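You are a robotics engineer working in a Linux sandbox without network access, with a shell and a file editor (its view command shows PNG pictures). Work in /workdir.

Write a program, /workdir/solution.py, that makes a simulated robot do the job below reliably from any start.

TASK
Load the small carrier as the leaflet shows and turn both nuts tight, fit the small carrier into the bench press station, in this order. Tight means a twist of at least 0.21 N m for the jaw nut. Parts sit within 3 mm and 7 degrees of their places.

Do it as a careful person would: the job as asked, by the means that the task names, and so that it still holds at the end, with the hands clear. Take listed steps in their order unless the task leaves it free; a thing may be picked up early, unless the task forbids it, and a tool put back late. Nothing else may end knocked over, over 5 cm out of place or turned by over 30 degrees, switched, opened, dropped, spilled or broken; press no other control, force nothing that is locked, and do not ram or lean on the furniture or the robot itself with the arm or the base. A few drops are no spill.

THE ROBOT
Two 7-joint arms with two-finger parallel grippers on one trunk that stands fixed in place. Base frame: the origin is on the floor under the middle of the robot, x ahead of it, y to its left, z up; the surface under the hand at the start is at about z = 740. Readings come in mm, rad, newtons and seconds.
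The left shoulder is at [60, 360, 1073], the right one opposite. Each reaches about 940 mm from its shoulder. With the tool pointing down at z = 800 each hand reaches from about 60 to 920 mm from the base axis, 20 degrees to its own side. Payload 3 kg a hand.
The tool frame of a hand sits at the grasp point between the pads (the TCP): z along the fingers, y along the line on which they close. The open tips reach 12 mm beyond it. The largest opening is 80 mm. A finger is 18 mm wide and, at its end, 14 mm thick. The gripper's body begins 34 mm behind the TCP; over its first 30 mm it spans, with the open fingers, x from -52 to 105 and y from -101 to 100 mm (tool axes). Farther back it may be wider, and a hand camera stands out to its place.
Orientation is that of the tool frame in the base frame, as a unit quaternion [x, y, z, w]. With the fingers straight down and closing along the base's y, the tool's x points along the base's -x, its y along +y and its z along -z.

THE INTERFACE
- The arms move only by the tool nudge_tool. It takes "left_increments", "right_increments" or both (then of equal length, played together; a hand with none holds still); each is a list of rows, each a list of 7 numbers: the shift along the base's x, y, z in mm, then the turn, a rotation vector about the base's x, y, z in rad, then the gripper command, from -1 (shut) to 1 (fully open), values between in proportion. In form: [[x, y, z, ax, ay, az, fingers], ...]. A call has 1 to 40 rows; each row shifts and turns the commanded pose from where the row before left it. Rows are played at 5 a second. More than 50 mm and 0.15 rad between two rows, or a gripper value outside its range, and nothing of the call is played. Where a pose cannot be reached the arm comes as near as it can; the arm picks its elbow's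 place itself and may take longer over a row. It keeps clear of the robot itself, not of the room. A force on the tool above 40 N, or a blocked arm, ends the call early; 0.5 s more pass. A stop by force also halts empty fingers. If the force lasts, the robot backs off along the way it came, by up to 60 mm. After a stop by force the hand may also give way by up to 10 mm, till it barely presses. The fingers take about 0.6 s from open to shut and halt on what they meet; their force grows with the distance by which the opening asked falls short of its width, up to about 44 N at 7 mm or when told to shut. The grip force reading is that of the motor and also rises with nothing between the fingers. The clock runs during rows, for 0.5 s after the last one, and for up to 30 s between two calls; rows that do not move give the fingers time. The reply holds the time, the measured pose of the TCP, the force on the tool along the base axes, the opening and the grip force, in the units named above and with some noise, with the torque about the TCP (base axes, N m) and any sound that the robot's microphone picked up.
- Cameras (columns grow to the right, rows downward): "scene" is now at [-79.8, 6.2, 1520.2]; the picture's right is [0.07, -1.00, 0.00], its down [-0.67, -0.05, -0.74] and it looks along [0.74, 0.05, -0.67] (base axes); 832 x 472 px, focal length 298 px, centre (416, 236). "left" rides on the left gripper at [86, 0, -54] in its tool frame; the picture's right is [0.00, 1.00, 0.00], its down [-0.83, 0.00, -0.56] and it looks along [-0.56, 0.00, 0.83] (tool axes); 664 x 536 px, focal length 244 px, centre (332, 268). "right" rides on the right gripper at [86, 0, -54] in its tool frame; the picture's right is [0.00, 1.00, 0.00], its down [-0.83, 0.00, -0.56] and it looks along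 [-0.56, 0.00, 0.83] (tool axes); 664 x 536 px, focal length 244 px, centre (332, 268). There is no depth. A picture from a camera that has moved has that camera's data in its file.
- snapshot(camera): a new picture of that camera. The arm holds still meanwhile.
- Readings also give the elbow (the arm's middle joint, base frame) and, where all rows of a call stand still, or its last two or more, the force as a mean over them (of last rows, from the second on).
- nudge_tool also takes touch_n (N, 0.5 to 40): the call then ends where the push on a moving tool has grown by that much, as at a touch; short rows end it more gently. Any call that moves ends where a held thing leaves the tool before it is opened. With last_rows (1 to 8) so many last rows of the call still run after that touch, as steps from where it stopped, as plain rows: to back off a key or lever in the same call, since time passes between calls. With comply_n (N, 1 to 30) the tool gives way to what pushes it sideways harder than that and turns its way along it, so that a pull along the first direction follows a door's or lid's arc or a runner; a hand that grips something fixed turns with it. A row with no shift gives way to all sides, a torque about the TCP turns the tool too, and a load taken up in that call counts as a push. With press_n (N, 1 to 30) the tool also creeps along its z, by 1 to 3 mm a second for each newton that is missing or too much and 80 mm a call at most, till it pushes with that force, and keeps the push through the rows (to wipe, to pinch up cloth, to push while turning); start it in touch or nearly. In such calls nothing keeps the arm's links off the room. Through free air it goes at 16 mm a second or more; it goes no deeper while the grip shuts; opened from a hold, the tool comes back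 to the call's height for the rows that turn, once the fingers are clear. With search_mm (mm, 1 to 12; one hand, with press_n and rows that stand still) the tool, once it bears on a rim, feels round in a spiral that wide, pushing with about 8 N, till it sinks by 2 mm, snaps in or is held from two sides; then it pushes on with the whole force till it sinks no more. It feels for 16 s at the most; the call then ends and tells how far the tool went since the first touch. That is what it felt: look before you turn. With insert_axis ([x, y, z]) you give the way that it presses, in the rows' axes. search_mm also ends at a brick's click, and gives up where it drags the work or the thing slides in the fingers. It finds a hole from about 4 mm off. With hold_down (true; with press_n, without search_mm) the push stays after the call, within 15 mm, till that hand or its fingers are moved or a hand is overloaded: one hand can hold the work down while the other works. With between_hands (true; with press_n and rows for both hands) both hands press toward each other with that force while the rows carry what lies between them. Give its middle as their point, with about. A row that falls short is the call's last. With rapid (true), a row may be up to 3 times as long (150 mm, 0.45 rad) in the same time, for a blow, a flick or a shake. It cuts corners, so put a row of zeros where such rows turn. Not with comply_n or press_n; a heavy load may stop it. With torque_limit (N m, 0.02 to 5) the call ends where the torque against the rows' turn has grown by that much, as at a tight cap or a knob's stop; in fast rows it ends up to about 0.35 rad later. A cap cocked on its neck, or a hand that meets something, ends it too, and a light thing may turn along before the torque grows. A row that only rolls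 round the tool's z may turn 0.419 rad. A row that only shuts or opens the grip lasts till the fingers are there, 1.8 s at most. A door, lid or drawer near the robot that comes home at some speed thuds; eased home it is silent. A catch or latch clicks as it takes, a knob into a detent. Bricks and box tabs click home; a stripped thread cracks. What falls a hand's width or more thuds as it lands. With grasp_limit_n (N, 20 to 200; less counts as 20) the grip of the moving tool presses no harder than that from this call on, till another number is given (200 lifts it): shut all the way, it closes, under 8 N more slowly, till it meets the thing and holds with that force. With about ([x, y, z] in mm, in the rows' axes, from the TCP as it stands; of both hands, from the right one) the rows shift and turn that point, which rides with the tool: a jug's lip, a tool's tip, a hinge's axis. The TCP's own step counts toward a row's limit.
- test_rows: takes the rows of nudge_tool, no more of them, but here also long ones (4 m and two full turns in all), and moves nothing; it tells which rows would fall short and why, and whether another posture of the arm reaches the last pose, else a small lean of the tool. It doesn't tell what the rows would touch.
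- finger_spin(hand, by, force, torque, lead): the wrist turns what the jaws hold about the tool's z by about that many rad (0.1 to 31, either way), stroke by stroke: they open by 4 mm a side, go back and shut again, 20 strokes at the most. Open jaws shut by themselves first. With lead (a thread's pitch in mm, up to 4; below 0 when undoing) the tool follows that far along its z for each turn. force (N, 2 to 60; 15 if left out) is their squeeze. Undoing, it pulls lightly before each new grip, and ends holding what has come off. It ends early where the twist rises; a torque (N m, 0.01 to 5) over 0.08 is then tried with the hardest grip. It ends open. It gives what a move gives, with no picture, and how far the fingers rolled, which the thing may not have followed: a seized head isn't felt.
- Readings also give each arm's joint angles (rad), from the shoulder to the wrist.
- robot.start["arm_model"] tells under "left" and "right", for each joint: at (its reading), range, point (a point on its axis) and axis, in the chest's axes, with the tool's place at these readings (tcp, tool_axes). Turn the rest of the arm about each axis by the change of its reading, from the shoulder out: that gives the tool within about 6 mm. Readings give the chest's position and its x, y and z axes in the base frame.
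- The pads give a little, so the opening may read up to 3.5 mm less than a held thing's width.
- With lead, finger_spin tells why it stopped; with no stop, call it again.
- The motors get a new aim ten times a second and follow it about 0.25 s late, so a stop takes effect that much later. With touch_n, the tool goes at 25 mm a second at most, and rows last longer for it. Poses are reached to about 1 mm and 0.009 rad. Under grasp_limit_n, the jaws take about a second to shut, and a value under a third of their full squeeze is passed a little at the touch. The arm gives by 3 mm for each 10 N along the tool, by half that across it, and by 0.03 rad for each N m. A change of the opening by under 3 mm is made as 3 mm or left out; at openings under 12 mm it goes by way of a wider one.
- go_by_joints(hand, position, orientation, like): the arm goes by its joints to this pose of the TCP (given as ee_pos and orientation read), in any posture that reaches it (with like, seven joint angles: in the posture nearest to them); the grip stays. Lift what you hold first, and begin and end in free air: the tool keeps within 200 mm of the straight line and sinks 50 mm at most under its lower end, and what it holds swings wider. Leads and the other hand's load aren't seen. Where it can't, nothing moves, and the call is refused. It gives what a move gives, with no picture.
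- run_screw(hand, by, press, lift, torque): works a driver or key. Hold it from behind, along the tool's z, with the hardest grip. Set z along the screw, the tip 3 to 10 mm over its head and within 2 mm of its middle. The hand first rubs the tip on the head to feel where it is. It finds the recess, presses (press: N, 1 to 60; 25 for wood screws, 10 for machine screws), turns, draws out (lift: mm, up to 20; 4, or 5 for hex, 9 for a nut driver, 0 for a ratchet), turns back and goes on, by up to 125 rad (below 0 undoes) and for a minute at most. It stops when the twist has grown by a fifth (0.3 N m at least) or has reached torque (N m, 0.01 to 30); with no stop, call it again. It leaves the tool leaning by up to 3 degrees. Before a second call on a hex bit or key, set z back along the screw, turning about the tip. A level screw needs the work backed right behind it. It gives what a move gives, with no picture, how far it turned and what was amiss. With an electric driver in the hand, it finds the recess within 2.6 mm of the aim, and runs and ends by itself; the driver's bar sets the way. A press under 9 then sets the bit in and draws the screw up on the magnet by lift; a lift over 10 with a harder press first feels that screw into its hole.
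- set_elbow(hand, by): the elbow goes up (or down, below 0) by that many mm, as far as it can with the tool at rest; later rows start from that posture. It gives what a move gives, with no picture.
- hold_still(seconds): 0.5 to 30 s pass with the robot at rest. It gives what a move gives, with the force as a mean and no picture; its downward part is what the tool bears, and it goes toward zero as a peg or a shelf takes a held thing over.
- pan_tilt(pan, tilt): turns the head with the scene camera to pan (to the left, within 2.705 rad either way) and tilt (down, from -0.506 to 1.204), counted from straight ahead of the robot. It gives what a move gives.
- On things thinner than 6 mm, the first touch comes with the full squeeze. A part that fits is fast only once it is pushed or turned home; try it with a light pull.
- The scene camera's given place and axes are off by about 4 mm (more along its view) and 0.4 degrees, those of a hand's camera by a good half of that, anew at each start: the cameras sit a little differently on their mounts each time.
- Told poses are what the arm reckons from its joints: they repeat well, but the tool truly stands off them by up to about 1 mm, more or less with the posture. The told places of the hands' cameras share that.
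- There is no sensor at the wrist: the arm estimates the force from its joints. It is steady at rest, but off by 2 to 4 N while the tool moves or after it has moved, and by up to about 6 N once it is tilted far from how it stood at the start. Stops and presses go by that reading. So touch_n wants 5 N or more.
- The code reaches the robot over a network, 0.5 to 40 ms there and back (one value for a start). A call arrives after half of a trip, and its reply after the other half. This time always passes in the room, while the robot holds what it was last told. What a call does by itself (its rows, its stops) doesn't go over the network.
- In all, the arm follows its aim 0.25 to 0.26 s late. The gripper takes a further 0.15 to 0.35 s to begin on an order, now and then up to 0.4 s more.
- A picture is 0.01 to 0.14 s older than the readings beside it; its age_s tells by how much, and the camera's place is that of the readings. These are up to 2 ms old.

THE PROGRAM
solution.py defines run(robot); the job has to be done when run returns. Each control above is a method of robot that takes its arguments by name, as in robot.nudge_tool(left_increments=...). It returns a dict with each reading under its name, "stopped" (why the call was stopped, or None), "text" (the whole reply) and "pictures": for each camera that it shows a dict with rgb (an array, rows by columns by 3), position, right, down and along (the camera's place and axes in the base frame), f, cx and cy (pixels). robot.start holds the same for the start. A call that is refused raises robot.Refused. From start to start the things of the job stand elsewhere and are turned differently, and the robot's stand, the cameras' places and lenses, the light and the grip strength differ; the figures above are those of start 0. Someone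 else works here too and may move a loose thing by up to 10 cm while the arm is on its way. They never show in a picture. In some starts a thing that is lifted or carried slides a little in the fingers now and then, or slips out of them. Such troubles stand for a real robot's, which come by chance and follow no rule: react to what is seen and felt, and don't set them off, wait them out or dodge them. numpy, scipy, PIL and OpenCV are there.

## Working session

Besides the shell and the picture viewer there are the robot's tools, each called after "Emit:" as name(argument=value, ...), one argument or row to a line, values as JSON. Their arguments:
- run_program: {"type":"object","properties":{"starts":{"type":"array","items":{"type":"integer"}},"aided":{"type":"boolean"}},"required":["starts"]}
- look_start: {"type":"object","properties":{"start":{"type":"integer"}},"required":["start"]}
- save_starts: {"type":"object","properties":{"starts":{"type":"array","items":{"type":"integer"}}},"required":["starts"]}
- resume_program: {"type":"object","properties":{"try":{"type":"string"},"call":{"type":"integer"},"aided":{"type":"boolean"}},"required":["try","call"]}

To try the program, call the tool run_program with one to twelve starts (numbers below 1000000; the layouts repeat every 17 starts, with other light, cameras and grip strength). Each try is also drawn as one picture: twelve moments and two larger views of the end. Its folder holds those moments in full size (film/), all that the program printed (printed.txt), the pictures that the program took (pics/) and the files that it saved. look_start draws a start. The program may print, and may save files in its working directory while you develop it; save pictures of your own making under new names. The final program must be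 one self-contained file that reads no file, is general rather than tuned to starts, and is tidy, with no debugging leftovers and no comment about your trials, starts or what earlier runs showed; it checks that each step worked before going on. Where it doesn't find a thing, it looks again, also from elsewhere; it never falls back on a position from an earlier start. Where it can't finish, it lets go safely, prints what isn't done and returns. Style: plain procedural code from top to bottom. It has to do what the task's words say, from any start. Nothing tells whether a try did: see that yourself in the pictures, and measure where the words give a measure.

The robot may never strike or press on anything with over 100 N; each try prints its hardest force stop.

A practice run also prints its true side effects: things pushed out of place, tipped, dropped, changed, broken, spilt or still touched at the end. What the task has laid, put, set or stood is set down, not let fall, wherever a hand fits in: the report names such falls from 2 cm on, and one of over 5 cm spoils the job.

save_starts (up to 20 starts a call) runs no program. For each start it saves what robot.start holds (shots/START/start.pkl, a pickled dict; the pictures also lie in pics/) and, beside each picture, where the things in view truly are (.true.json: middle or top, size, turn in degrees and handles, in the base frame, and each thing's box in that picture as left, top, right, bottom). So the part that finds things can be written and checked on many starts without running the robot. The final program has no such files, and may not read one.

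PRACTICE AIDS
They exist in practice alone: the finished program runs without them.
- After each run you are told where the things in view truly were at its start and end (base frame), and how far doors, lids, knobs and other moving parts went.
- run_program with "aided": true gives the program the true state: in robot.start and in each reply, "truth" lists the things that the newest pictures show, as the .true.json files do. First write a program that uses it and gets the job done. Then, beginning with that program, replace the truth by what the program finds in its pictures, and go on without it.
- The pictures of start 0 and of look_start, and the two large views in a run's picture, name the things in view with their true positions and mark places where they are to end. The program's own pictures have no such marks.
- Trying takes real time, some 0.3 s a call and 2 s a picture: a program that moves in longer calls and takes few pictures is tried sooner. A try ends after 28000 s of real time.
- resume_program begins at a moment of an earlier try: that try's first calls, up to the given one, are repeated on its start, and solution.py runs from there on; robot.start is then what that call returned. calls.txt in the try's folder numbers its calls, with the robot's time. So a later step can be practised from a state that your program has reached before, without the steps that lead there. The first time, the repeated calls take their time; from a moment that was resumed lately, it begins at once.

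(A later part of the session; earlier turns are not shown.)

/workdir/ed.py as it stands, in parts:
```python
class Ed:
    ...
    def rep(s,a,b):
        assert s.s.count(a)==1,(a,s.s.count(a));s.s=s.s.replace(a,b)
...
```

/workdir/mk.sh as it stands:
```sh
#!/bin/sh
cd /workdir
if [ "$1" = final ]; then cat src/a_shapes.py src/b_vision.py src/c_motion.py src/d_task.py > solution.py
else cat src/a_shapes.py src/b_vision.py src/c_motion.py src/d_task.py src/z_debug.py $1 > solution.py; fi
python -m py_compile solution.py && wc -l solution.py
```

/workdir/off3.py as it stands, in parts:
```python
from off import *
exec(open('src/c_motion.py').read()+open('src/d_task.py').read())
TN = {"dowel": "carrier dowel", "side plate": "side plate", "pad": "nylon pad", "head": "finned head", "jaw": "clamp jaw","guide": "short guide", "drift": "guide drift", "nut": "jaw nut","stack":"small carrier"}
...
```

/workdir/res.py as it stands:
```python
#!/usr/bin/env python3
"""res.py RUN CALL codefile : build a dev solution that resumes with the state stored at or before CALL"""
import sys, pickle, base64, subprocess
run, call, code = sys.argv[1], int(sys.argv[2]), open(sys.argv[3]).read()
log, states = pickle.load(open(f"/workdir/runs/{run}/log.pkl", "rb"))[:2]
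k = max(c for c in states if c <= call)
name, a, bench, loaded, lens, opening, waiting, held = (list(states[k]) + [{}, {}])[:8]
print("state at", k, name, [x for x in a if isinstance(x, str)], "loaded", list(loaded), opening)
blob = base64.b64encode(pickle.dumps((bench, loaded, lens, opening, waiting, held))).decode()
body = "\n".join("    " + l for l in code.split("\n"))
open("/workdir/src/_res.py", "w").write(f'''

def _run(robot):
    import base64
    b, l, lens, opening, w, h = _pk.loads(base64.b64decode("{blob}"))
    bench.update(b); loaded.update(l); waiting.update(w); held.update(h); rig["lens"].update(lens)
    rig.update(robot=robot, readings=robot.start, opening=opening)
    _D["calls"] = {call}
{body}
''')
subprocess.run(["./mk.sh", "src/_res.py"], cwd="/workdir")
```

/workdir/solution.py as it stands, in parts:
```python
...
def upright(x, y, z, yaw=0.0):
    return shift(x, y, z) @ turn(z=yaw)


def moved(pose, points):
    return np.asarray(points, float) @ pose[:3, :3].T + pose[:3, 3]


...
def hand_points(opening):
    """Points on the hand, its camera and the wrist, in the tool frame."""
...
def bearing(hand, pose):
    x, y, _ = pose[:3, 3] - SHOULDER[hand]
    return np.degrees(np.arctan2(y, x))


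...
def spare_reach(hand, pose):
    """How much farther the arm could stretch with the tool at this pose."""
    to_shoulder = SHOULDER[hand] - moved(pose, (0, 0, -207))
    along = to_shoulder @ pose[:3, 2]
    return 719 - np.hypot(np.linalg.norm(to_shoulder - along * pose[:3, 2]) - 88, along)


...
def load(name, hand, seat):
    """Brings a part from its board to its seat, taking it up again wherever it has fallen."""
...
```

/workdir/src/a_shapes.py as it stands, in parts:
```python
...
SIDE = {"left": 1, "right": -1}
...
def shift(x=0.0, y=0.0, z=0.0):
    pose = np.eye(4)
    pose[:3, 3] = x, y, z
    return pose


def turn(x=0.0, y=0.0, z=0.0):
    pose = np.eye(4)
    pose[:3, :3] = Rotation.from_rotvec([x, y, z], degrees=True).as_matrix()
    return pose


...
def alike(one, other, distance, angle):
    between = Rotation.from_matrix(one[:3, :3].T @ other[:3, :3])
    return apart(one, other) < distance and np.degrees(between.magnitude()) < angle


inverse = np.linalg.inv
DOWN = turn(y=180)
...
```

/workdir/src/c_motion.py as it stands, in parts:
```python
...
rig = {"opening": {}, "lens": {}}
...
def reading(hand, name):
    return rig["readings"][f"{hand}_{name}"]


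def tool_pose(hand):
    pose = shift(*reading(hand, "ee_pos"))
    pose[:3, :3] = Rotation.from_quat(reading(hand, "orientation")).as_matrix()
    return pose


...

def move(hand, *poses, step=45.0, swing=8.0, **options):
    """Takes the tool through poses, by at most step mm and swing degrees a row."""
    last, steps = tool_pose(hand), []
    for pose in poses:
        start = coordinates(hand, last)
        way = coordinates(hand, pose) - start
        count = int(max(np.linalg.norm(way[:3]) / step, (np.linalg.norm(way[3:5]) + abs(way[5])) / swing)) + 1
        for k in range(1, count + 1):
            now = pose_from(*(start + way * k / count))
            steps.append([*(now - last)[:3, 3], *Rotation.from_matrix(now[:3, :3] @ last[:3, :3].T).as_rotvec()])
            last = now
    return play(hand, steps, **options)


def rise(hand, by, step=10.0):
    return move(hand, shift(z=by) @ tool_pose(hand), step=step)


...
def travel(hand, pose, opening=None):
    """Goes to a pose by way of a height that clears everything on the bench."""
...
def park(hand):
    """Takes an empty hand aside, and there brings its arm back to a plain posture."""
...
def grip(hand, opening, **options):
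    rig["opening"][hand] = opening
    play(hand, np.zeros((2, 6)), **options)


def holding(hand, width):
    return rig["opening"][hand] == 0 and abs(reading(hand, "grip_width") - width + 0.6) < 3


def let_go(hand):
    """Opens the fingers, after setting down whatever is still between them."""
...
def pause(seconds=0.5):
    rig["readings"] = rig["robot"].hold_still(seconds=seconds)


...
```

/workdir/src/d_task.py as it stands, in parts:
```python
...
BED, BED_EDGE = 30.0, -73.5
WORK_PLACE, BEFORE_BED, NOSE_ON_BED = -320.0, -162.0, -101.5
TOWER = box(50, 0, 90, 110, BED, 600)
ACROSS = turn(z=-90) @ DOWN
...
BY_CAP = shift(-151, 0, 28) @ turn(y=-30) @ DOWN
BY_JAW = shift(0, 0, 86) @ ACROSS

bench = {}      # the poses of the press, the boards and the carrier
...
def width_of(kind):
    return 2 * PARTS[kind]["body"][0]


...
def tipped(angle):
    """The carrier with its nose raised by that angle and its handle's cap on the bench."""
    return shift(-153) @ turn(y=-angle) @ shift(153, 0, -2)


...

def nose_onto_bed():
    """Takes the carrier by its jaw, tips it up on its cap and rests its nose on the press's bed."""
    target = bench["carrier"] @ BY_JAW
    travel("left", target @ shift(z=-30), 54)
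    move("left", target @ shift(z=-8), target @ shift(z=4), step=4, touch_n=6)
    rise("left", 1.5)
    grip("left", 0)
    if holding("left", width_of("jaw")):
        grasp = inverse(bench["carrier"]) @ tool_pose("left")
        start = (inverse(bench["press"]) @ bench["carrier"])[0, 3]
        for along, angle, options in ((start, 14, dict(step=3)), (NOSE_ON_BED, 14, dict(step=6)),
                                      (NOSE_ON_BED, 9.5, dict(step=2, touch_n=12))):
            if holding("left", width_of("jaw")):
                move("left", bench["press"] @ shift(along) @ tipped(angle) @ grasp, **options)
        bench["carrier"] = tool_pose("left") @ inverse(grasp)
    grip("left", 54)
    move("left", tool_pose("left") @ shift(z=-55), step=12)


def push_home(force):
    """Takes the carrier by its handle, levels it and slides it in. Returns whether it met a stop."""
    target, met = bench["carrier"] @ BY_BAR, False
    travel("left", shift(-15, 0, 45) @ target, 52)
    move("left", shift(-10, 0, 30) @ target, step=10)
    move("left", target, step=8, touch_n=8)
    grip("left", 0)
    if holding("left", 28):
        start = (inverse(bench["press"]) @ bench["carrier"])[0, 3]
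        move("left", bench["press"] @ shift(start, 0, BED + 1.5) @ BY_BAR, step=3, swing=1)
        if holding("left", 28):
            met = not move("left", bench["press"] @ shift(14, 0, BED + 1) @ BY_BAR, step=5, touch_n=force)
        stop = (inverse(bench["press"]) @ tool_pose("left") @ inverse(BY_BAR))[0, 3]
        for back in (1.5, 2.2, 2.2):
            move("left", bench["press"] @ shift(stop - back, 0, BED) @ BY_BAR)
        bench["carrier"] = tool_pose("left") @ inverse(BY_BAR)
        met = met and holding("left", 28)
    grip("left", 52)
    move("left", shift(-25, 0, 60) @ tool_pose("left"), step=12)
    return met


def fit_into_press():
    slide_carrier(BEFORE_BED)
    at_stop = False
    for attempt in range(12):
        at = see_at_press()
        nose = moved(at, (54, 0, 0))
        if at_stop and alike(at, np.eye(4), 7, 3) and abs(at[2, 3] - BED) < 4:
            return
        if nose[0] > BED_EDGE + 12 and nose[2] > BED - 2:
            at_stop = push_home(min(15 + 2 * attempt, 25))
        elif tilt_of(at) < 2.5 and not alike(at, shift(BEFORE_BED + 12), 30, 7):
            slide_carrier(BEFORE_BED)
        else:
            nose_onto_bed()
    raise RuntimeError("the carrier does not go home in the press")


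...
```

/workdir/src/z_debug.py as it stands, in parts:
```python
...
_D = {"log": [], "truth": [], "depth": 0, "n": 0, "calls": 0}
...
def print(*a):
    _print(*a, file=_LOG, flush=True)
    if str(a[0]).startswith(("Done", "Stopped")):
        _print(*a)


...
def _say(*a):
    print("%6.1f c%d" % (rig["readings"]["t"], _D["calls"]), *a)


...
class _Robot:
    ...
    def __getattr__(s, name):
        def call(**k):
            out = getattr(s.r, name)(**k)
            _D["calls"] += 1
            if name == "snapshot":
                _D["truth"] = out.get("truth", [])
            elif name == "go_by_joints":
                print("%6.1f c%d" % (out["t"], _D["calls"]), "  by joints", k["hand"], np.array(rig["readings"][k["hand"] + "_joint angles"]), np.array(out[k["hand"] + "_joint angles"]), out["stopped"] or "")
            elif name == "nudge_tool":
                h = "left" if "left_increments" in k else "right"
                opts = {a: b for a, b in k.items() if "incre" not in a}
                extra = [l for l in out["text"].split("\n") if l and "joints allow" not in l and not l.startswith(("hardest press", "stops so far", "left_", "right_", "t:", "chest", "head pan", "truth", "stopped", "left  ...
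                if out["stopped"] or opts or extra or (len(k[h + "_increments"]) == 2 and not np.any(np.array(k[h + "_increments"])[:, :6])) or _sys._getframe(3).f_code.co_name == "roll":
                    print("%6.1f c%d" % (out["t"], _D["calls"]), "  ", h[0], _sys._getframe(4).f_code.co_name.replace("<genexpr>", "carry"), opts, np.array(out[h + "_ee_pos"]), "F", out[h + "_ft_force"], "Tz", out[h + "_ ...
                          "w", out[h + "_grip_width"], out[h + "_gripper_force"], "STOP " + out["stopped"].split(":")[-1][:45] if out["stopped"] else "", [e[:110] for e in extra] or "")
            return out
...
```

View /workdir/runs/034_start49/film.png

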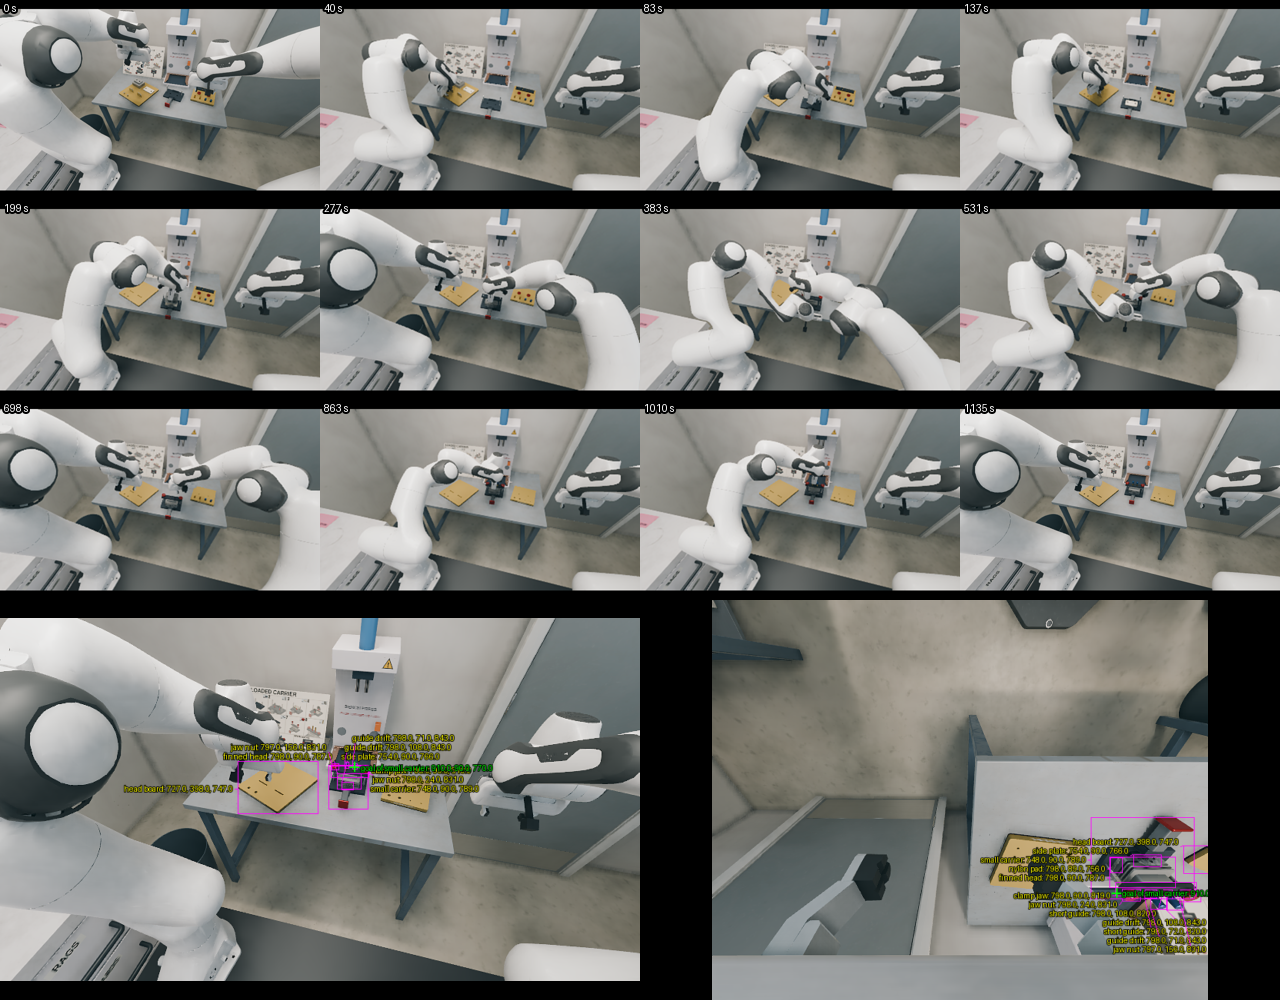

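```bash
cd /workdir && ./pl.sh 034_start49 520 560 | cut -c1-220; ./pl.sh 034_start48 | grep -n "fit_into_press" ; ./pl.sh 034_start48 | tail -42 | cut -c1-220; ls runs/035_start49/pics | head -30
```

```text
 819.9 c521 by joints right [ 0.6 -0.3 -0.6 2.6 -0.2 0.9 0.2] [-0. -0.3 0. 2.6 -0. 0.8 -0. ]
 823.9 c524 #524 follow_carrier stack (640.0 89.4 739.5 y-0.4 t0.1) share 0.80 | true-est [-0.5 -0.7] z [740.0, 838.0] yaw 0.0 tilt 0
 828.0 c526 l take_hold {'touch_n': 8} [533.1 90. 765.1] F [0.0, -1.5, 0.9] Tz 0.16 w 56.0 0.1
 829.5 c527 l take_hold {} [533. 90.1 764.9] F [0.8, -2.5, 1.3] Tz 0.29 w 28.1 22.0
 838.8 c533 #533 follow_carrier stack (797.7 88.2 739.5 y-0.9 t0.1) share 0.81 | true-est [-0.3 0.1] z [740.0, 838.0] yaw -1.0 tilt 0
 841.8 c534 == see_at_press
 844.6 c537 #537 see_at_press stack (797.9 88.5 739.2 y-0.6 t0.3) share 0.87 | true-est [-0.4 0.3] z [740.0, 838.0] yaw -1.0 tilt 0
 844.6 c537 #537 see_at_press press (961.5 90.4 738.5 y0.1 t0.0) share 0.98
 844.6 c537 == nose_onto_bed
 856.5 c539 l nose_onto_bed {'touch_n': 6} [798.9 88. 825.9] F [0.9, -0.9, -0.7] Tz 0.01 w 54.0 0.0 TOUCH
 860.9 c542 l nose_onto_bed {} [786. 89.3 844.7] F [0.6, -1.2, -1.2] Tz 0.12 w 25.9 0.0 STOP the held thing left the tool; the commanded
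 864.4 c544 == see_at_press
 869.0 c547 #547 see_at_press stack (794.3 88.9 739.5 y0.8 t0.3) share 0.88 | true-est [0. 0.] z [740.0, 838.0] yaw 1.0 tilt 0
 869.0 c547 #547 see_at_press press (960.9 90.5 738.8 y0.1 t0.1) share 0.98
 869.0 c547 == nose_onto_bed
 881.1 c549 l nose_onto_bed {'touch_n': 6} [794.7 88.8 826. ] F [-0.8, -1.5, 0.1] Tz 0.19 w 54.0 0.0 TOUCH
 885.0 c552 l nose_onto_bed {} [781.2 88.9 846.3] F [0.8, -1.2, 0.3] Tz -0.08 w 25.9 0.0 STOP the held thing left the tool; the commanded
 888.1 c554 == see_at_press
 892.2 c557 #557 see_at_press stack (789.6 89.0 739.6 y1.0 t0.1) share 0.89 | true-est [-0. -0.1] z [740.0, 838.0] yaw 1.0 tilt 0
 892.2 c557 #557 see_at_press press (961.3 90.5 738.8 y0.1 t0.1) share 0.98
 892.2 c557 == nose_onto_bed
 905.5 c559 l nose_onto_bed {'touch_n': 6} [789.4 89.6 825.9] F [0.4, -0.8, -0.8] Tz 0.1 w 53.8 0.0 TOUCH
Stopped: the carrier does not go home in the press. Not done: fitting into the press.
267: 706.4 c491 == fit_into_press
 671.1 c463 #463 see_hold drift (640.0 103.5 851.4 y178.6 t1.5) share 0.80 | true-est [0. 0.5] z [851.0, 884.0] yaw -1.0 tilt 0
 671.1 c463 #463 follow_carrier stack (639.1 85.2 739.7 y-1.6 t0.1) share 0.80 | true-est [-0.7 0.3] z [740.0, 838.0] yaw -1.0 tilt 0
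 674.5 c466 sunk err [ 0. 0.1 -0.1 -0.1 -0.1 -0.1]
 676.2 c467 r insert {'touch_n': 7} [640.3 102.7 853.7] F [3.6, -3.2, 2.1] Tz 0.38 w 15.1 36.6
 679.6 c471 #471 follow_carrier stack (639.0 84.9 739.8 y-1.5 t0.1) share 0.80 | true-est [-0.5 0.8] z [740.0, 838.0] yaw -1.0 tilt 0
 679.6 c471 #471 seen_seated drift (640.8 102.6 827.4 y178.5 t0.7) share 0.90 | true-est [-0.8 0.4] z [827.0, 860.0] yaw -1.0 tilt 0
 679.6 c471 == load right drift right
 685.2 c474 #474 over_part drift (750.9 -261.7 745.3 y-164.9 t0.0) share 0.93 | true-est [0.1 0.7] z [745.0, 778.0] yaw 15.0 tilt 0
 688.9 c477 r pick {'touch_n': 8} [ 751.1 -261.6 771.7] F [0.6, -1.1, -0.7] Tz 0.32 w 24.9 0.1
 690.0 c478 r pick {} [ 751.1 -261.9 771.6] F [1.0, -0.6, -0.7] Tz 0.22 w 15.1 37.3
 697.7 c483 #483 see_hold drift (638.3 66.4 851.2 y178.2 t0.3) share 0.78 | true-est [-0.3 1.6] z [851.0, 884.0] yaw -1.0 tilt 0
 697.7 c483 #483 see_hold drift (638.3 65.5 851.9 y178.2 t0.2) share 0.85 | true-est [-0.3 2.5] z [851.0, 884.0] yaw -1.0 tilt 0
 697.7 c483 #483 follow_carrier stack (639.3 85.0 739.9 y-1.6 t0.1) share 0.87 | true-est [-0.9 0.5] z [740.0, 838.0] yaw -1.0 tilt 0
 701.3 c486 sunk err [ 0.5 -0.9 -0.6 -0.2 -0. -0.2]
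 703.0 c487 r insert {'touch_n': 7} [639.2 66.6 853.5] F [-0.4, -1.5, 2.2] Tz 0.31 w 15.1 37.5
 706.4 c491 #491 follow_carrier stack (639.1 85.1 739.6 y-1.5 t0.2) share 0.82 | true-est [-0.6 0.5] z [740.0, 838.0] yaw -1.0 tilt 0
 706.4 c491 #491 seen_seated drift (639.5 67.0 827.4 y178.5 t0.7) share 0.89 | true-est [-0.5 1. ] z [827.0, 860.0] yaw -1.0 tilt 0
 706.4 c491 == fit_into_press
 706.4 c491 == slide_carrier
 712.9 c493 by joints right [ 0.6 -0.4 -0.6 2.6 -0.3 0.9 0.2] [-0. -0.3 0. 2.6 0. 0.8 -0. ]
 716.8 c496 #496 follow_carrier stack (638.8 85.0 739.1 y-1.5 t0.1) share 0.81 | true-est [-0.4 0.7] z [740.0, 838.0] yaw -1.0 tilt 0
 720.8 c498 l take_hold {'touch_n': 8} [531.1 87.8 764.7] F [0.5, 0.0, 1.8] Tz -0.21 w 56.0 0.0
 722.3 c499 l take_hold {} [531.7 88.4 765. ] F [-0.8, -0.7, 0.1] Tz -0.26 w 28.1 37.5
 731.4 c505 #505 follow_carrier stack (795.9 88.6 739.0 y-0.3 t0.0) share 0.77 | true-est [0.6 1.1] z [740.0, 838.0] yaw 0.0 tilt 0
 733.7 c506 == see_at_press
 736.3 c509 #509 see_at_press stack (794.9 88.9 738.6 y-0.2 t0.4) share 0.87 | true-est [1.2 1. ] z [740.0, 838.0] yaw 0.0 tilt 0
 736.3 c509 #509 see_at_press press (959.4 89.2 738.1 y-0.2 t0.0) share 0.96
 736.3 c509 == nose_onto_bed
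 748.0 c511 l nose_onto_bed {'touch_n': 6} [797. 88.6 825.4] F [-0.6, -0.9, 2.6] Tz 0.1 w 53.9 0.1 TOUCH
 758.8 c516 l nose_onto_bed {'touch_n': 12} [841.7 90.2 851.4] F [-1.5, -0.2, -14.5] Tz -0.02 w 36.0 36.2
 761.4 c518 == see_at_press
 765.3 c521 #521 see_at_press stack (857.4 89.9 763.4 y-0.2 t10.2) share 0.84 | true-est [0. 1.] z [738.0, 871.0] yaw 0.0 tilt 10
 765.3 c521 #521 see_at_press press (958.3 89.3 739.0 y-0.2 t0.0) share 0.78
 765.3 c521 == push_home
 775.4 c524 l push_home {'touch_n': 8} [748.2 90.1 767.7] F [0.6, -0.3, 1.4] Tz 0.05 w 51.9 0.0
 784.6 c527 l push_home {'touch_n': 17} [855.4 90.9 798.5] F [-0.7, 1.3, -7.7] Tz -0.18 w 28.1 36.8 TOUCH
 790.7 c532 == see_at_press
 793.5 c535 #535 see_at_press stack (958.1 89.0 768.3 y0.3 t0.1) share 0.86 | true-est [0.3 1.3] z [770.0, 868.0] yaw 0.0 tilt 0
 793.5 c535 #535 see_at_press press (959.3 89.1 738.3 y-0.2 t0.0) share 0.98
 803.8 c537 by joints left [-0.4 -0.3 0.4 2.6 0.2 0.9 -0.1] [-0. -0.3 0. 2.6 0. 0.8 -0. ]
Done: the carrier is loaded, its nuts are tight and it stands in the press.
 803.8 c537 RETURNED
590_left.json
590_left.png
593_left.json
593_left.png
598_left.json
598_left.png
602_left.json
602_left.png
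605_left.json
605_left.png
608_left.json
608_left.png
611_left.json
611_left.png
617_left.json
617_left.png
622_left.json
622_left.png
625_left.json
625_left.png
628_left.json
628_left.png
631_left.json
631_left.png
637_left.json
637_left.png
643_left.json
643_left.png
646_left.json
646_left.png
```

```bash
cd /workdir && mkdir -p old/src_v4 && cp src/*.py old/src_v4/ && cat ed.py && cat > e1.py <<'EOF'
from ed import Ed
with Ed("src/c_motion.py") as e:
    e.rep('''def move(hand, *poses, step=45.0, swing=8.0, **options):''', '''def way_between(start, end):
    """The shift and the turn from one pose to another, as in a row."""
    return np.array([*(end - start)[:3, 3], *Rotation.from_matrix(end[:3, :3] @ start[:3, :3].T).as_rotvec()])


def move(hand, *poses, step=45.0, swing=8.0, **options):''')
    e.rep('''            steps.append([*(now - last)[:3, 3], *Rotation.from_matrix(now[:3, :3] @ last[:3, :3].T).as_rotvec()])
''', '''            steps.append(way_between(last, now))
''')
    e.rep('''def rise(hand, by, step=10.0):''', '''def move_together(start, end, count, **options):
    """Moves both shut hands as one in that many rows, so that a pose which rides with them goes from start to end."""
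    rows = [[*map(float, way_between(start, end) / count), -1]] * count
    about = (start - tool_pose("right"))[:3, 3].tolist()
    rig["readings"] = rig["robot"].nudge_tool(left_increments=rows, right_increments=rows, about=about, **options)


def rise(hand, by, step=10.0):''')
with Ed("src/d_task.py") as e:
    e.rep('''BY_JAW = shift(0, 0, 86) @ ACROSS
''', '''BY_JAW = {hand: shift(0, 69 * side, 81) @ turn(x=-28 * side) @ turn(z=-90 * side) @ DOWN for hand, side in SIDE.items()}
CAP = shift(-153, 0, 2)
''')
    e.rep('''    return shift(-153) @ turn(y=-angle) @ shift(153, 0, -2)''', '''    return shift(CAP[0, 3]) @ turn(y=-angle) @ inverse(CAP)''')
    s = open("src/d_task.py").read()
    a = s.index("def nose_onto_bed():"); b = s.index("def push_home(force):")
    e.rep(s[a:b], '''def nose_onto_bed():
    """Takes the carrier by both ends of its jaw, tips it up on its cap and rests its nose on the press's bed."""
    for hand, grasp in BY_JAW.items():
        travel(hand, bench["carrier"] @ grasp @ shift(z=-40), 56)
        move(hand, bench["carrier"] @ grasp @ shift(z=-25))
        move(hand, bench["carrier"] @ grasp, step=8, touch_n=8)
    for hand in SIDE:
        grip(hand, 0)
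    hold = inverse(tool_pose("right")) @ bench["carrier"]
    start = (inverse(bench["press"]) @ bench["carrier"])[0, 3]
    for along, angle, options in ((start, 14, {}), (NOSE_ON_BED, 14, {}), (NOSE_ON_BED, 9.5, dict(touch_n=7))):
        if all(holding(hand, width_of("jaw")) for hand in SIDE):
            move_together(bench["carrier"] @ CAP, bench["press"] @ shift(along) @ tipped(angle) @ CAP, 12, **options)
            bench["carrier"] = tool_pose("right") @ hold
    for hand in SIDE:
        let_go(hand)
    park("right")


''')
EOF
python e1.py
python - <<'EOF'
import re
s=open('/workdir/src/z_debug.py').read()
s=s.replace('''                if out["stopped"] or opts or extra or''','''                if "about" in k:
                    for hh in SIDE:
                        print("%6.1f c%d" % (out["t"], _D["calls"]), "   both", hh[0], np.array(out[hh + "_ee_pos"]), "F", out[hh + "_ft_force"], "T", out[hh + "_ft_torque"], "w", out[hh + "_grip_width"], out[hh + "_gripper_force"], out["stopped"] or "", [e[:200] for e in extra] or "")
                elif out["stopped"] or opts or extra or''')
open('/workdir/src/z_debug.py','w').write(s)
EOF
cat > t3.py <<'EOF'
_mt = move_together
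def mt(*a, **k):
    _mt(*a, **k)
    rig["robot"].snapshot(camera="scene")
    t=[t for t in _D["truth"] if t["name"] in ("small carrier","clamp jaw")]
    _say("!!",[(x["centre"],x["tilt"],x["foot_top_z"]) for x in t], np.array(reading("left","joint angles")), np.array(reading("right","joint angles")))
globals()["move_together"]=mt
fit_into_press()
park("left")
print("Done")
EOF
./res.py 034_start49 537 t3.py; for r in runs/03[14]_*; do echo $r $(grep -o "take_hold {} .*" $r/log.txt | tail -1 | awk '{print $NF}') $(grep -o "r pick {} .*" $r/log.txt | tail -1 | awk '{print $NF}'); done
```

```text
class Ed:
    def __init__(s,f): s.f=f;s.s=open(f).read()
    def swap(s,a,b,new):
        i=s.s.index(a);j=s.s.index(b,i);s.s=s.s[:i]+new+s.s[j:]
    def rep(s,a,b):
        assert s.s.count(a)==1,(a,s.s.count(a));s.s=s.s.replace(a,b)
    def __enter__(s): return s
    def __exit__(s,t,*a):
        if t is None: open(s.f,'w').write(s.s)
1714 solution.py
state at 537 nose_onto_bed [] loaded ['left dowel', 'right dowel', 'nylon pad', 'far side plate', 'near side plate', 'finned head', 'clamp jaw', 'left nut', 'right nut', 'left guide', 'right guide', 'left drift', 'right drift'] {'left': 80, 'right': 80}
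runs/031_start40
runs/031_start41
runs/031_start42
runs/031_start43
runs/031_start44
runs/031_start45
runs/034_start46 27.8 28.1
runs/034_start47 30.9 30.5
runs/034_start48 37.5 37.3
runs/034_start49 22.4 21.8
runs/034_start50 37.9 38.5
runs/034_start51 37.0 37.1
runs/034_start52 34.5 34.2
runs/034_start53 30.1 30.0
runs/034_start54 33.2 33.1
runs/034_start55 42.8 43.2
runs/034_start56 32.1 32.5
runs/034_start57 29.6 29.4grep: runs/031_start40/log.txt: No such file or directory
grep: runs/031_start40/log.txt: No such file or directory
grep: runs/031_start41/log.txt: No such file or directory
grep: runs/031_start41/log.txt: No such file or directory
grep: runs/031_start42/log.txt: No such file or directory
grep: runs/031_start42/log.txt: No such file or directory
grep: runs/031_start43/log.txt: No such file or directory
grep: runs/031_start43/log.txt: No such file or directory
grep: runs/031_start44/log.txt: No such file or directory
grep: runs/031_start44/log.txt: No such file or directory
grep: runs/031_start45/log.txt: No such file or directory
grep: runs/031_start45/log.txt: No such file or directory
```

Emit:
resume_program(
  try="034_start49",
  call=537,
  aided=true,
)

```text
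start 49: the program ran to its end; ended at 931 s after 43 calls; force stops 0; side effects: none; picture: runs/036_start49/film.png
truly, at the start (base frame, mm): small carrier middle [707.0, 98.0, 789.0], turned -102.0 degrees; carrier dowel middle [664.0, 510.0, 757.0], turned -115.0 degrees; side plate middle [707.0, 462.0, 767.0], turned -115.0 degrees; carrier dowel middle [645.0, 470.0, 757.0], turned -115.0 degrees; side plate middle [665.0, 372.0, 767.0], turned -115.0 degrees; nylon pad middle [755.0, 316.0, 758.0], turned -115.0 degrees; finned head middle [808.0, 428.0, 781.0], turned -115.0 degrees; clamp jaw middle [868.0, -174.0, 763.0], turned -99.0 degrees; short guide middle [752.0, -90.0, 764.0], turned -99.0 degrees; guide drift middle [739.0, -177.0, 761.0], turned -99.0 degrees; short guide middle [746.0, -134.0, 764.0], turned -99.0 degrees; guide drift middle [733.0, -221.0, 761.0], turned -99.0 degrees; jaw nut middle [808.0, -125.0, 765.0], turned -99.0 degrees; jaw nut middle [796.0, -204.0, 765.0], turned -99.0 degrees; bench press station top [910.0, 90.0, 770.0], turned -90.0 degrees; head board middle [727.0, 398.0, 747.0], turned -115.0 degrees
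truly, at the end (base frame, mm): small carrier middle [909.0, 91.0, 819.0], turned -90.0 degrees; side plate middle [915.0, 91.0, 796.0], turned -90.0 degrees; finned head middle [959.0, 91.0, 817.0], turned -90.0 degrees; clamp jaw middle [959.0, 91.0, 849.0], turned -90.0 degrees; short guide middle [959.0, 109.0, 850.0], turned -90.0 degrees; guide drift middle [958.0, 108.0, 873.0], turned -90.0 degrees; short guide middle [959.0, 73.0, 850.0], turned -90.0 degrees; guide drift middle [959.0, 73.0, 873.0], turned -90.0 degrees; jaw nut middle [959.0, 25.0, 861.0], turned -167.0 degrees; jaw nut middle [958.0, 157.0, 861.0], turned -105.0 degrees; bench press station top [910.0, 90.0, 770.0], turned -90.0 degrees; head board middle [727.0, 398.0, 747.0], turned -115.0 degrees
Done
```

```bash
cd /workdir && cut -c1-330 runs/036_start49/log.txt; ls runs/036_start49/pics
```

```text
 844.6 c537 == fit_into_press
 844.6 c537 == slide_carrier
 844.6 c537 == see_at_press
 846.4 c540   #540 see_at_press stack (797.7 88.5 739.3 y-0.6 t0.3) share 0.87 | true-est [-0.2  0.2] z [740.0, 838.0] yaw -1.0 tilt 0
 846.4 c540   #540 see_at_press press (961.2 90.3 738.5 y0.0 t0.0) share 0.99 
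 846.4 c540 == nose_onto_bed
 857.9 c543    l nose_onto_bed {'touch_n': 8} [798.1 156.9 821.3] F [0.5, -0.6, -0.9] Tz 0.19 w 56.0 0.2  
 864.1 c546    r nose_onto_bed {'touch_n': 8} [796.9  18.9 818.8] F [-1.2, 0.8, 0.7] Tz 0.08 w 55.6 0.1  
 866.2 c547    l nose_onto_bed {} [798.4 156.9 820.8] F [-0.4, -0.1, 0.1] Tz 0.06 w 35.8 22.2  
 867.5 c548    r nose_onto_bed {} [797.   18.8 819.2] F [-2.3, -0.2, 1.2] Tz 0.24 w 35.8 22.1  
 870.4 c549    both l [773.5 158.7 851.4] F [0.4, 1.4, -8.6] T [-0.12, 0.0, -0.11] w 36.0 21.8  
 870.4 c549    both r [774.2  20.6 850.1] F [1.3, -2.5, -7.4] T [0.0, 0.21, -0.06] w 36.0 22.5  
 870.4 c550 !! [([733.0, 90.0, 809.0], 13, [738.0, 880.0]), ([774.0, 91.0, 849.0], 13, [840.0, 858.0])] [-0.5  1.1  0.9  1.6 -0.6  0.5 -1.2] [ 0.2  1.   0.4  1.4  0.2  0.5 -1.4]
 873.6 c551    both l [835.8 159.1 854.9] F [-2.0, 1.7, -11.1] T [0.06, -0.27, 0.06] w 35.8 22.1  
 873.6 c551    both r [836.2  20.9 855.7] F [-1.4, -3.8, -5.4] T [0.03, -0.22, 0.17] w 36.0 21.8  
 873.6 c552 !! [([795.0, 90.0, 813.0], 14, [739.0, 887.0]), ([836.0, 91.0, 854.0], 14, [843.0, 864.0])] [-0.4  1.2  0.9  1.3 -0.5  0.7 -1.3] [ 0.3  1.2  0.3  0.8  0.1  0.7 -1.4]
 876.7 c553    both l [842.2 158.5 845.1] F [-1.8, -0.1, -6.7] T [0.19, -0.01, -0.02] w 35.8 22.1 stopped in row 12 (left hand): the force on the tool changed by as much as was asked; the commanded pose now lies on the row's line, as far along as the tool got 
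 876.7 c553    both r [840.8  20.7 845.4] F [2.0, 1.2, -6.7] T [0.02, -0.18, -0.11] w 35.8 21.9 stopped in row 12 (left hand): the force on the tool changed by as much as was asked; the commanded pose now lies on the row's line, as far along as the tool got 
 876.7 c554 !! [([798.0, 90.0, 805.0], 10, [737.0, 873.0]), ([842.0, 91.0, 843.0], 10, [834.0, 852.0])] [-0.3  1.3  0.9  1.2 -0.5  0.8 -1.4] [ 0.3  1.4  0.4  0.6  0.1  0.9 -1.4]
 877.7 c555    l let_go {'touch_n': 6} [842.1 157.9 845. ] F [-1.7, -2.6, -8.4] Tz -0.15 w 35.8 21.8 STOP  the force on the tool changed by as much as  
 879.1 c556    l let_go {} [844.1 159.6 845.3] F [0.3, 0.8, -0.6] Tz 0.08 w 45.9 0.2  
 882.0 c558    r let_go {'touch_n': 6} [841.   18.7 843.7] F [-0.1, -1.0, -7.0] Tz -0.03 w 35.8 22.0 STOP  the force on the tool changed by as much as  
 883.4 c559    r let_go {} [840.8  20.7 843.6] F [0.7, -0.1, 1.9] Tz 0.17 w 45.9 0.1  
 888.7 c561 == see_at_press
 893.7 c564   #564 see_at_press stack (855.0 88.8 763.4 y-0.1 t9.8) share 0.81 | true-est [ 0.1 -0.7] z [738.0, 870.0] yaw 0.0 tilt 10
 893.7 c564   #564 see_at_press press (960.0 90.4 739.3 y0.0 t0.0) share 0.84 
 893.7 c564 == push_home
 903.4 c567    l push_home {'touch_n': 8} [745.4  88.3 768.8] F [1.3, 0.1, 0.6] Tz -0.12 w 51.8 0.1  
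 905.2 c568    l push_home {} [745.1  88.5 769.6] F [2.0, -0.5, 0.8] Tz 0.04 w 28.1 21.9  
 913.3 c570    l push_home {'touch_n': 17} [854.5  90.9 796.3] F [1.5, -1.7, -8.6] Tz -0.12 w 28.1 21.9 STOP  the force on the tool changed by as much as  
 917.8 c574    l push_home {} [852.5  90.6 796.2] F [0.4, -2.1, -0.8] Tz 0.14 w 52.0 0.0  
 919.5 c575 == see_at_press
 922.3 c578   #578 see_at_press stack (959.0 91.7 768.8 y0.8 t0.4) share 0.84 | true-est [-0.3  0.3] z [770.0, 868.0] yaw 0.0 tilt 0
 922.3 c578   #578 see_at_press press (960.1 90.5 738.5 y0.0 t0.0) share 0.97 
 931.3 c580   by joints left [-0.4 -0.3  0.4  2.6  0.2  0.9 -0.1] [-0.  -0.3  0.   2.6 -0.   0.8  0. ] 
Done
 931.3 c580 RETURNED
591_left.json
591_left.png
594_left.json
594_left.png
604_scene.json
604_scene.png
606_scene.json
606_scene.png
608_scene.json
608_scene.png
618_left.json
618_left.png
632_left.json
632_left.png
```

View /workdir/runs/036_start49/film.png

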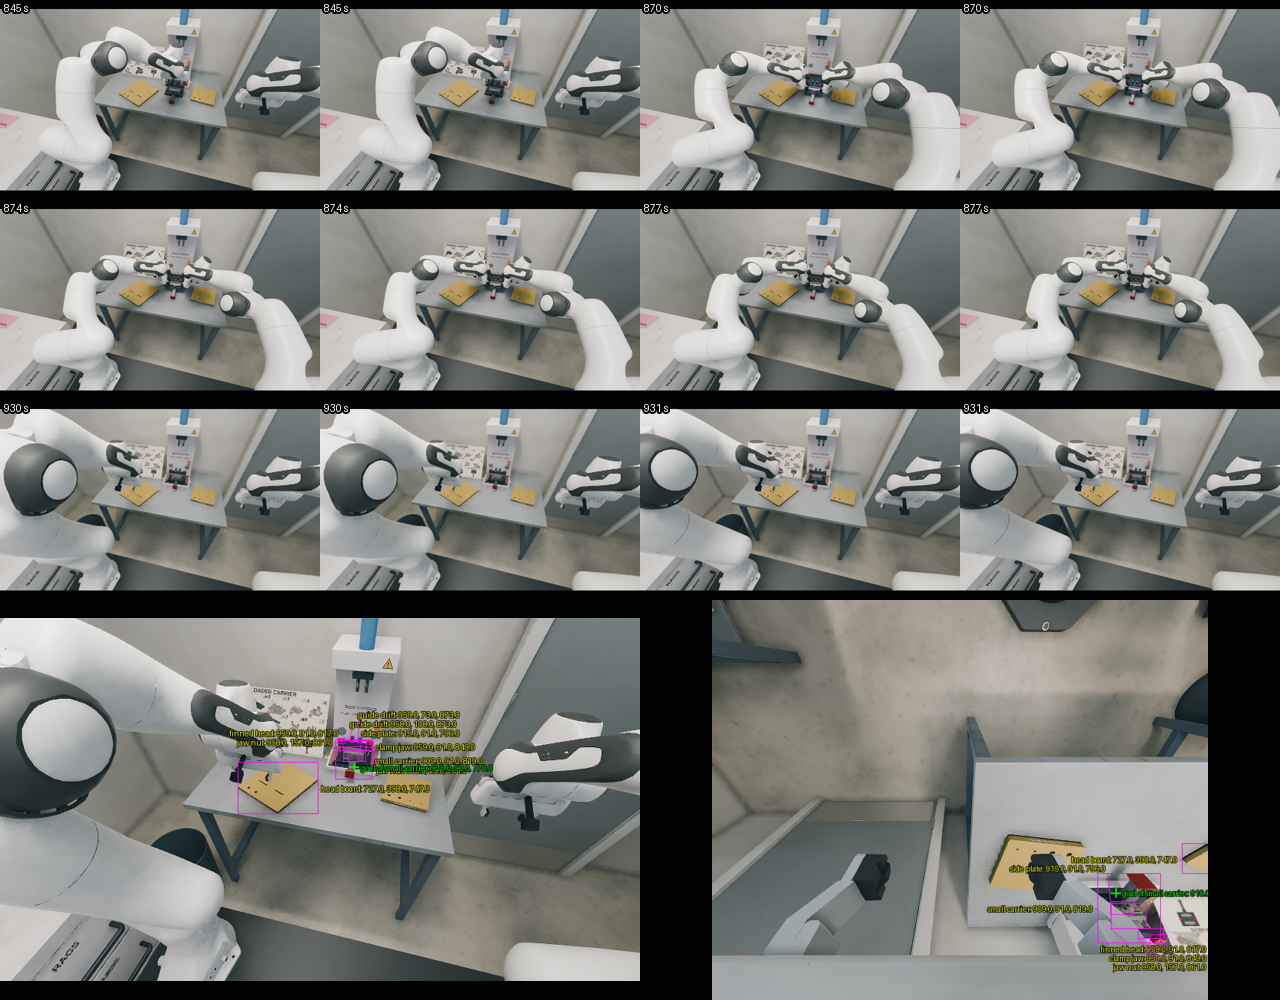

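```bash
cd /workdir && ./mk.sh final >/dev/null && cat > t4.py <<'EOF'
import json,glob,numpy as np
from solution import *
P=[]
for f in sorted(glob.glob("shots/*/pics/*scene.true.json")):
    d=json.load(open(f)); d=d if isinstance(d,list) else d.get("things",d)
    for t in d:
        if "press" in t["name"]: P.append([*(t.get("top") or t.get("centre")),t.get("yaw",t.get("turn"))])
P=np.array(P,float); print(len(P),P.min(0),P.max(0))
press=upright(960,90,740)
for lean in (28,32,36,40):
  for along,ang in ((-162,0),(-162,14),(-101.5,14),(-101.5,8.5),(-104,8.5),(-135,0),(-120,0)):
    out=[]
    for hand,side in SIDE.items():
        g=shift(0,69*side,81)@turn(x=-lean*side)@turn(z=-90*side)@DOWN
        p=press@shift(along)@(tipped(ang) if ang else np.eye(4))@g
        out+= [round(spare_reach(hand,p)),round(spare_reach(hand,p@shift(z=-40))), round(p[:3, 2] @ turn(z=bearing(hand, p))[:3, 0],2), round((moved(p,hand_points(56))[:,2].min())-740)]
    print(lean,along,ang,out)
EOF
python t4.py; ls shots | head -3; ls shots/1 shots/1/pics 2>/dev/null | head -20; grep -h "see_at_press press" runs/034*/log.txt | awk '{print $6,$7}' | tr -d '(' | sort -n | sed -n '1p;$p'
```

```text
17 [910.  90. 770. -90.] [910.  90. 770. -90.]
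28 -162 0 [57, 63, np.float64(0.12), 66, 10, 20, np.float64(0.22), 66]
28 -162 14 [122, 136, np.float64(0.33), 89, 68, 87, np.float64(0.41), 89]
28 -101.5 14 [62, 76, np.float64(0.32), 89, 13, 31, np.float64(0.4), 89]
28 -101.5 8.5 [37, 47, np.float64(0.24), 80, -10, 4, np.float64(0.32), 80]
28 -104 8.5 [39, 50, np.float64(0.24), 80, -8, 7, np.float64(0.32), 80]
28 -135 0 [31, 36, np.float64(0.12), 66, -15, -5, np.float64(0.21), 66]
28 -120 0 [16, 21, np.float64(0.12), 66, -29, -19, np.float64(0.21), 66]
32 -162 0 [58, 64, np.float64(0.14), 66, 13, 24, np.float64(0.24), 66]
32 -162 14 [121, 135, np.float64(0.34), 89, 70, 89, np.float64(0.43), 89]
32 -101.5 14 [62, 75, np.float64(0.33), 89, 15, 33, np.float64(0.42), 89]
32 -101.5 8.5 [37, 47, np.float64(0.25), 80, -8, 7, np.float64(0.34), 80]
32 -104 8.5 [39, 50, np.float64(0.25), 80, -5, 9, np.float64(0.34), 80]
32 -135 0 [32, 37, np.float64(0.13), 66, -12, -1, np.float64(0.24), 66]
32 -120 0 [17, 22, np.float64(0.13), 66, -26, -15, np.float64(0.23), 66]
36 -162 0 [59, 65, np.float64(0.15), 66, 16, 28, np.float64(0.27), 66]
36 -162 14 [121, 134, np.float64(0.35), 89, 72, 91, np.float64(0.45), 89]
36 -101.5 14 [61, 74, np.float64(0.34), 89, 16, 35, np.float64(0.43), 89]
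36 -101.5 8.5 [36, 47, np.float64(0.26), 80, -6, 9, np.float64(0.36), 80]
36 -104 8.5 [39, 49, np.float64(0.26), 80, -4, 12, np.float64(0.36), 80]
36 -135 0 [32, 38, np.float64(0.15), 66, -9, 2, np.float64(0.26), 66]
36 -120 0 [17, 23, np.float64(0.15), 66, -23, -12, np.float64(0.26), 66]
40 -162 0 [59, 65, np.float64(0.17), 58, 18, 31, np.float64(0.29), 58]
40 -162 14 [119, 133, np.float64(0.35), 87, 73, 93, np.float64(0.47), 87]
40 -101.5 14 [60, 72, np.float64(0.34), 87, 17, 36, np.float64(0.45), 87]
40 -101.5 8.5 [36, 45, np.float64(0.27), 75, -5, 11, np.float64(0.38), 75]
40 -104 8.5 [38, 48, np.float64(0.27), 75, -2, 13, np.float64(0.38), 75]
40 -135 0 [32, 38, np.float64(0.16), 58, -7, 5, np.float64(0.29), 58]
40 -120 0 [17, 23, np.float64(0.16), 58, -21, -9, np.float64(0.28), 58]
0
1
10
shots/1:
pics
start.pkl

shots/1/pics:
000_left.json
000_left.png
000_left.true.json
000_right.json
000_right.png
000_right.true.json
000_scene.json
000_scene.png
000_scene.true.json
958.3 89.3
963.8 90.3
```

```bash
cd /workdir && cat > e2.py <<'EOF'
from ed import Ed
with Ed("src/d_task.py") as e:
    e.rep('''turn(x=-28 * side)''', '''turn(x=-35 * side)''')
    e.rep('''-320.0, -162.0, -101.5''', '''-320.0, -162.0, -105.0''')
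    e.rep('''(NOSE_ON_BED, 9.5, dict(touch_n=7))''', '''(NOSE_ON_BED, 9, dict(touch_n=12))''')
    e.rep('''not alike(at, shift(BEFORE_BED + 12), 30, 7)''', '''not alike(at, shift(BEFORE_BED), 15, 7)''')
    e.rep('''if nose[0] > BED_EDGE + 12 and''', '''if nose[0] > BED_EDGE + 10 and''')
EOF
python e2.py
cat > t3.py <<'EOF'
_mt = move_together
N=[0]
def mt(start,end,count, **k):
    N[0]+=1
    # forced losses: 1st: right hand in mid lift; later: left hand in mid advance; later right hand at the end of the advance
    plan={1:("right",7),3:("left",4),5:("right",10)}
    if N[0] in plan:
        h,n=plan[N[0]]
        w=way_between(start,end)/count
        rows={x:[[*map(float,w),-1 if (x!=h or j<n) else 0.05] for j in range(min(count,n+3))] for x in SIDE}
        rig["readings"]=rig["robot"].nudge_tool(left_increments=rows["left"],right_increments=rows["right"],about=(start - tool_pose("right"))[:3, 3].tolist())
        pause(1.0)
        _say("!! forced loss",h)
        rise(h,8)
        grip(h,0)
    else:
        _mt(start,end,count, **k)
    rig["robot"].snapshot(camera="scene")
    t=[t for t in _D["truth"] if t["name"] in ("small carrier","clamp jaw")]
    _say("!!",[(x["centre"],x["yaw"],x["tilt"],x["foot_top_z"]) for x in t], np.array(reading("left","joint angles")), np.array(reading("right","joint angles")))
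globals()["move_together"]=mt
fit_into_press()
park("left")
print("Done")
EOF
./res.py 034_start49 537 t3.py
```

```text
1728 solution.py
state at 537 nose_onto_bed [] loaded ['left dowel', 'right dowel', 'nylon pad', 'far side plate', 'near side plate', 'finned head', 'clamp jaw', 'left nut', 'right nut', 'left guide', 'right guide', 'left drift', 'right drift'] {'left': 80, 'right': 80}
```

Emit:
resume_program(
  try="034_start49",
  call=537,
  aided=true,
)

```text
start 49: the program ran to its end; ended at 1052 s after 104 calls; force stops 0; side effects: none; picture: runs/037_start49/film.png
truly, at the start (base frame, mm): small carrier middle [707.0, 98.0, 789.0], turned -102.0 degrees; carrier dowel middle [664.0, 510.0, 757.0], turned -115.0 degrees; side plate middle [707.0, 462.0, 767.0], turned -115.0 degrees; carrier dowel middle [645.0, 470.0, 757.0], turned -115.0 degrees; side plate middle [665.0, 372.0, 767.0], turned -115.0 degrees; nylon pad middle [755.0, 316.0, 758.0], turned -115.0 degrees; finned head middle [808.0, 428.0, 781.0], turned -115.0 degrees; clamp jaw middle [868.0, -174.0, 763.0], turned -99.0 degrees; short guide middle [752.0, -90.0, 764.0], turned -99.0 degrees; guide drift middle [739.0, -177.0, 761.0], turned -99.0 degrees; short guide middle [746.0, -134.0, 764.0], turned -99.0 degrees; guide drift middle [733.0, -221.0, 761.0], turned -99.0 degrees; jaw nut middle [808.0, -125.0, 765.0], turned -99.0 degrees; jaw nut middle [796.0, -204.0, 765.0], turned -99.0 degrees; bench press station top [910.0, 90.0, 770.0], turned -90.0 degrees; head board middle [727.0, 398.0, 747.0], turned -115.0 degrees
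truly, at the end (base frame, mm): small carrier middle [908.0, 90.0, 819.0], turned -90.0 degrees; side plate middle [914.0, 90.0, 796.0], turned -90.0 degrees; finned head middle [958.0, 89.0, 817.0], turned -90.0 degrees; clamp jaw middle [958.0, 90.0, 849.0], turned -90.0 degrees; short guide middle [958.0, 107.0, 850.0], turned -90.0 degrees; guide drift middle [958.0, 107.0, 873.0], turned -90.0 degrees; short guide middle [958.0, 71.0, 850.0], turned -90.0 degrees; guide drift middle [957.0, 71.0, 873.0], turned -88.0 degrees; jaw nut middle [958.0, 24.0, 861.0], turned -167.0 degrees; jaw nut middle [958.0, 156.0, 861.0], turned -106.0 degrees; bench press station top [910.0, 90.0, 770.0], turned -90.0 degrees; head board middle [727.0, 398.0, 747.0], turned -115.0 degrees
Done
```

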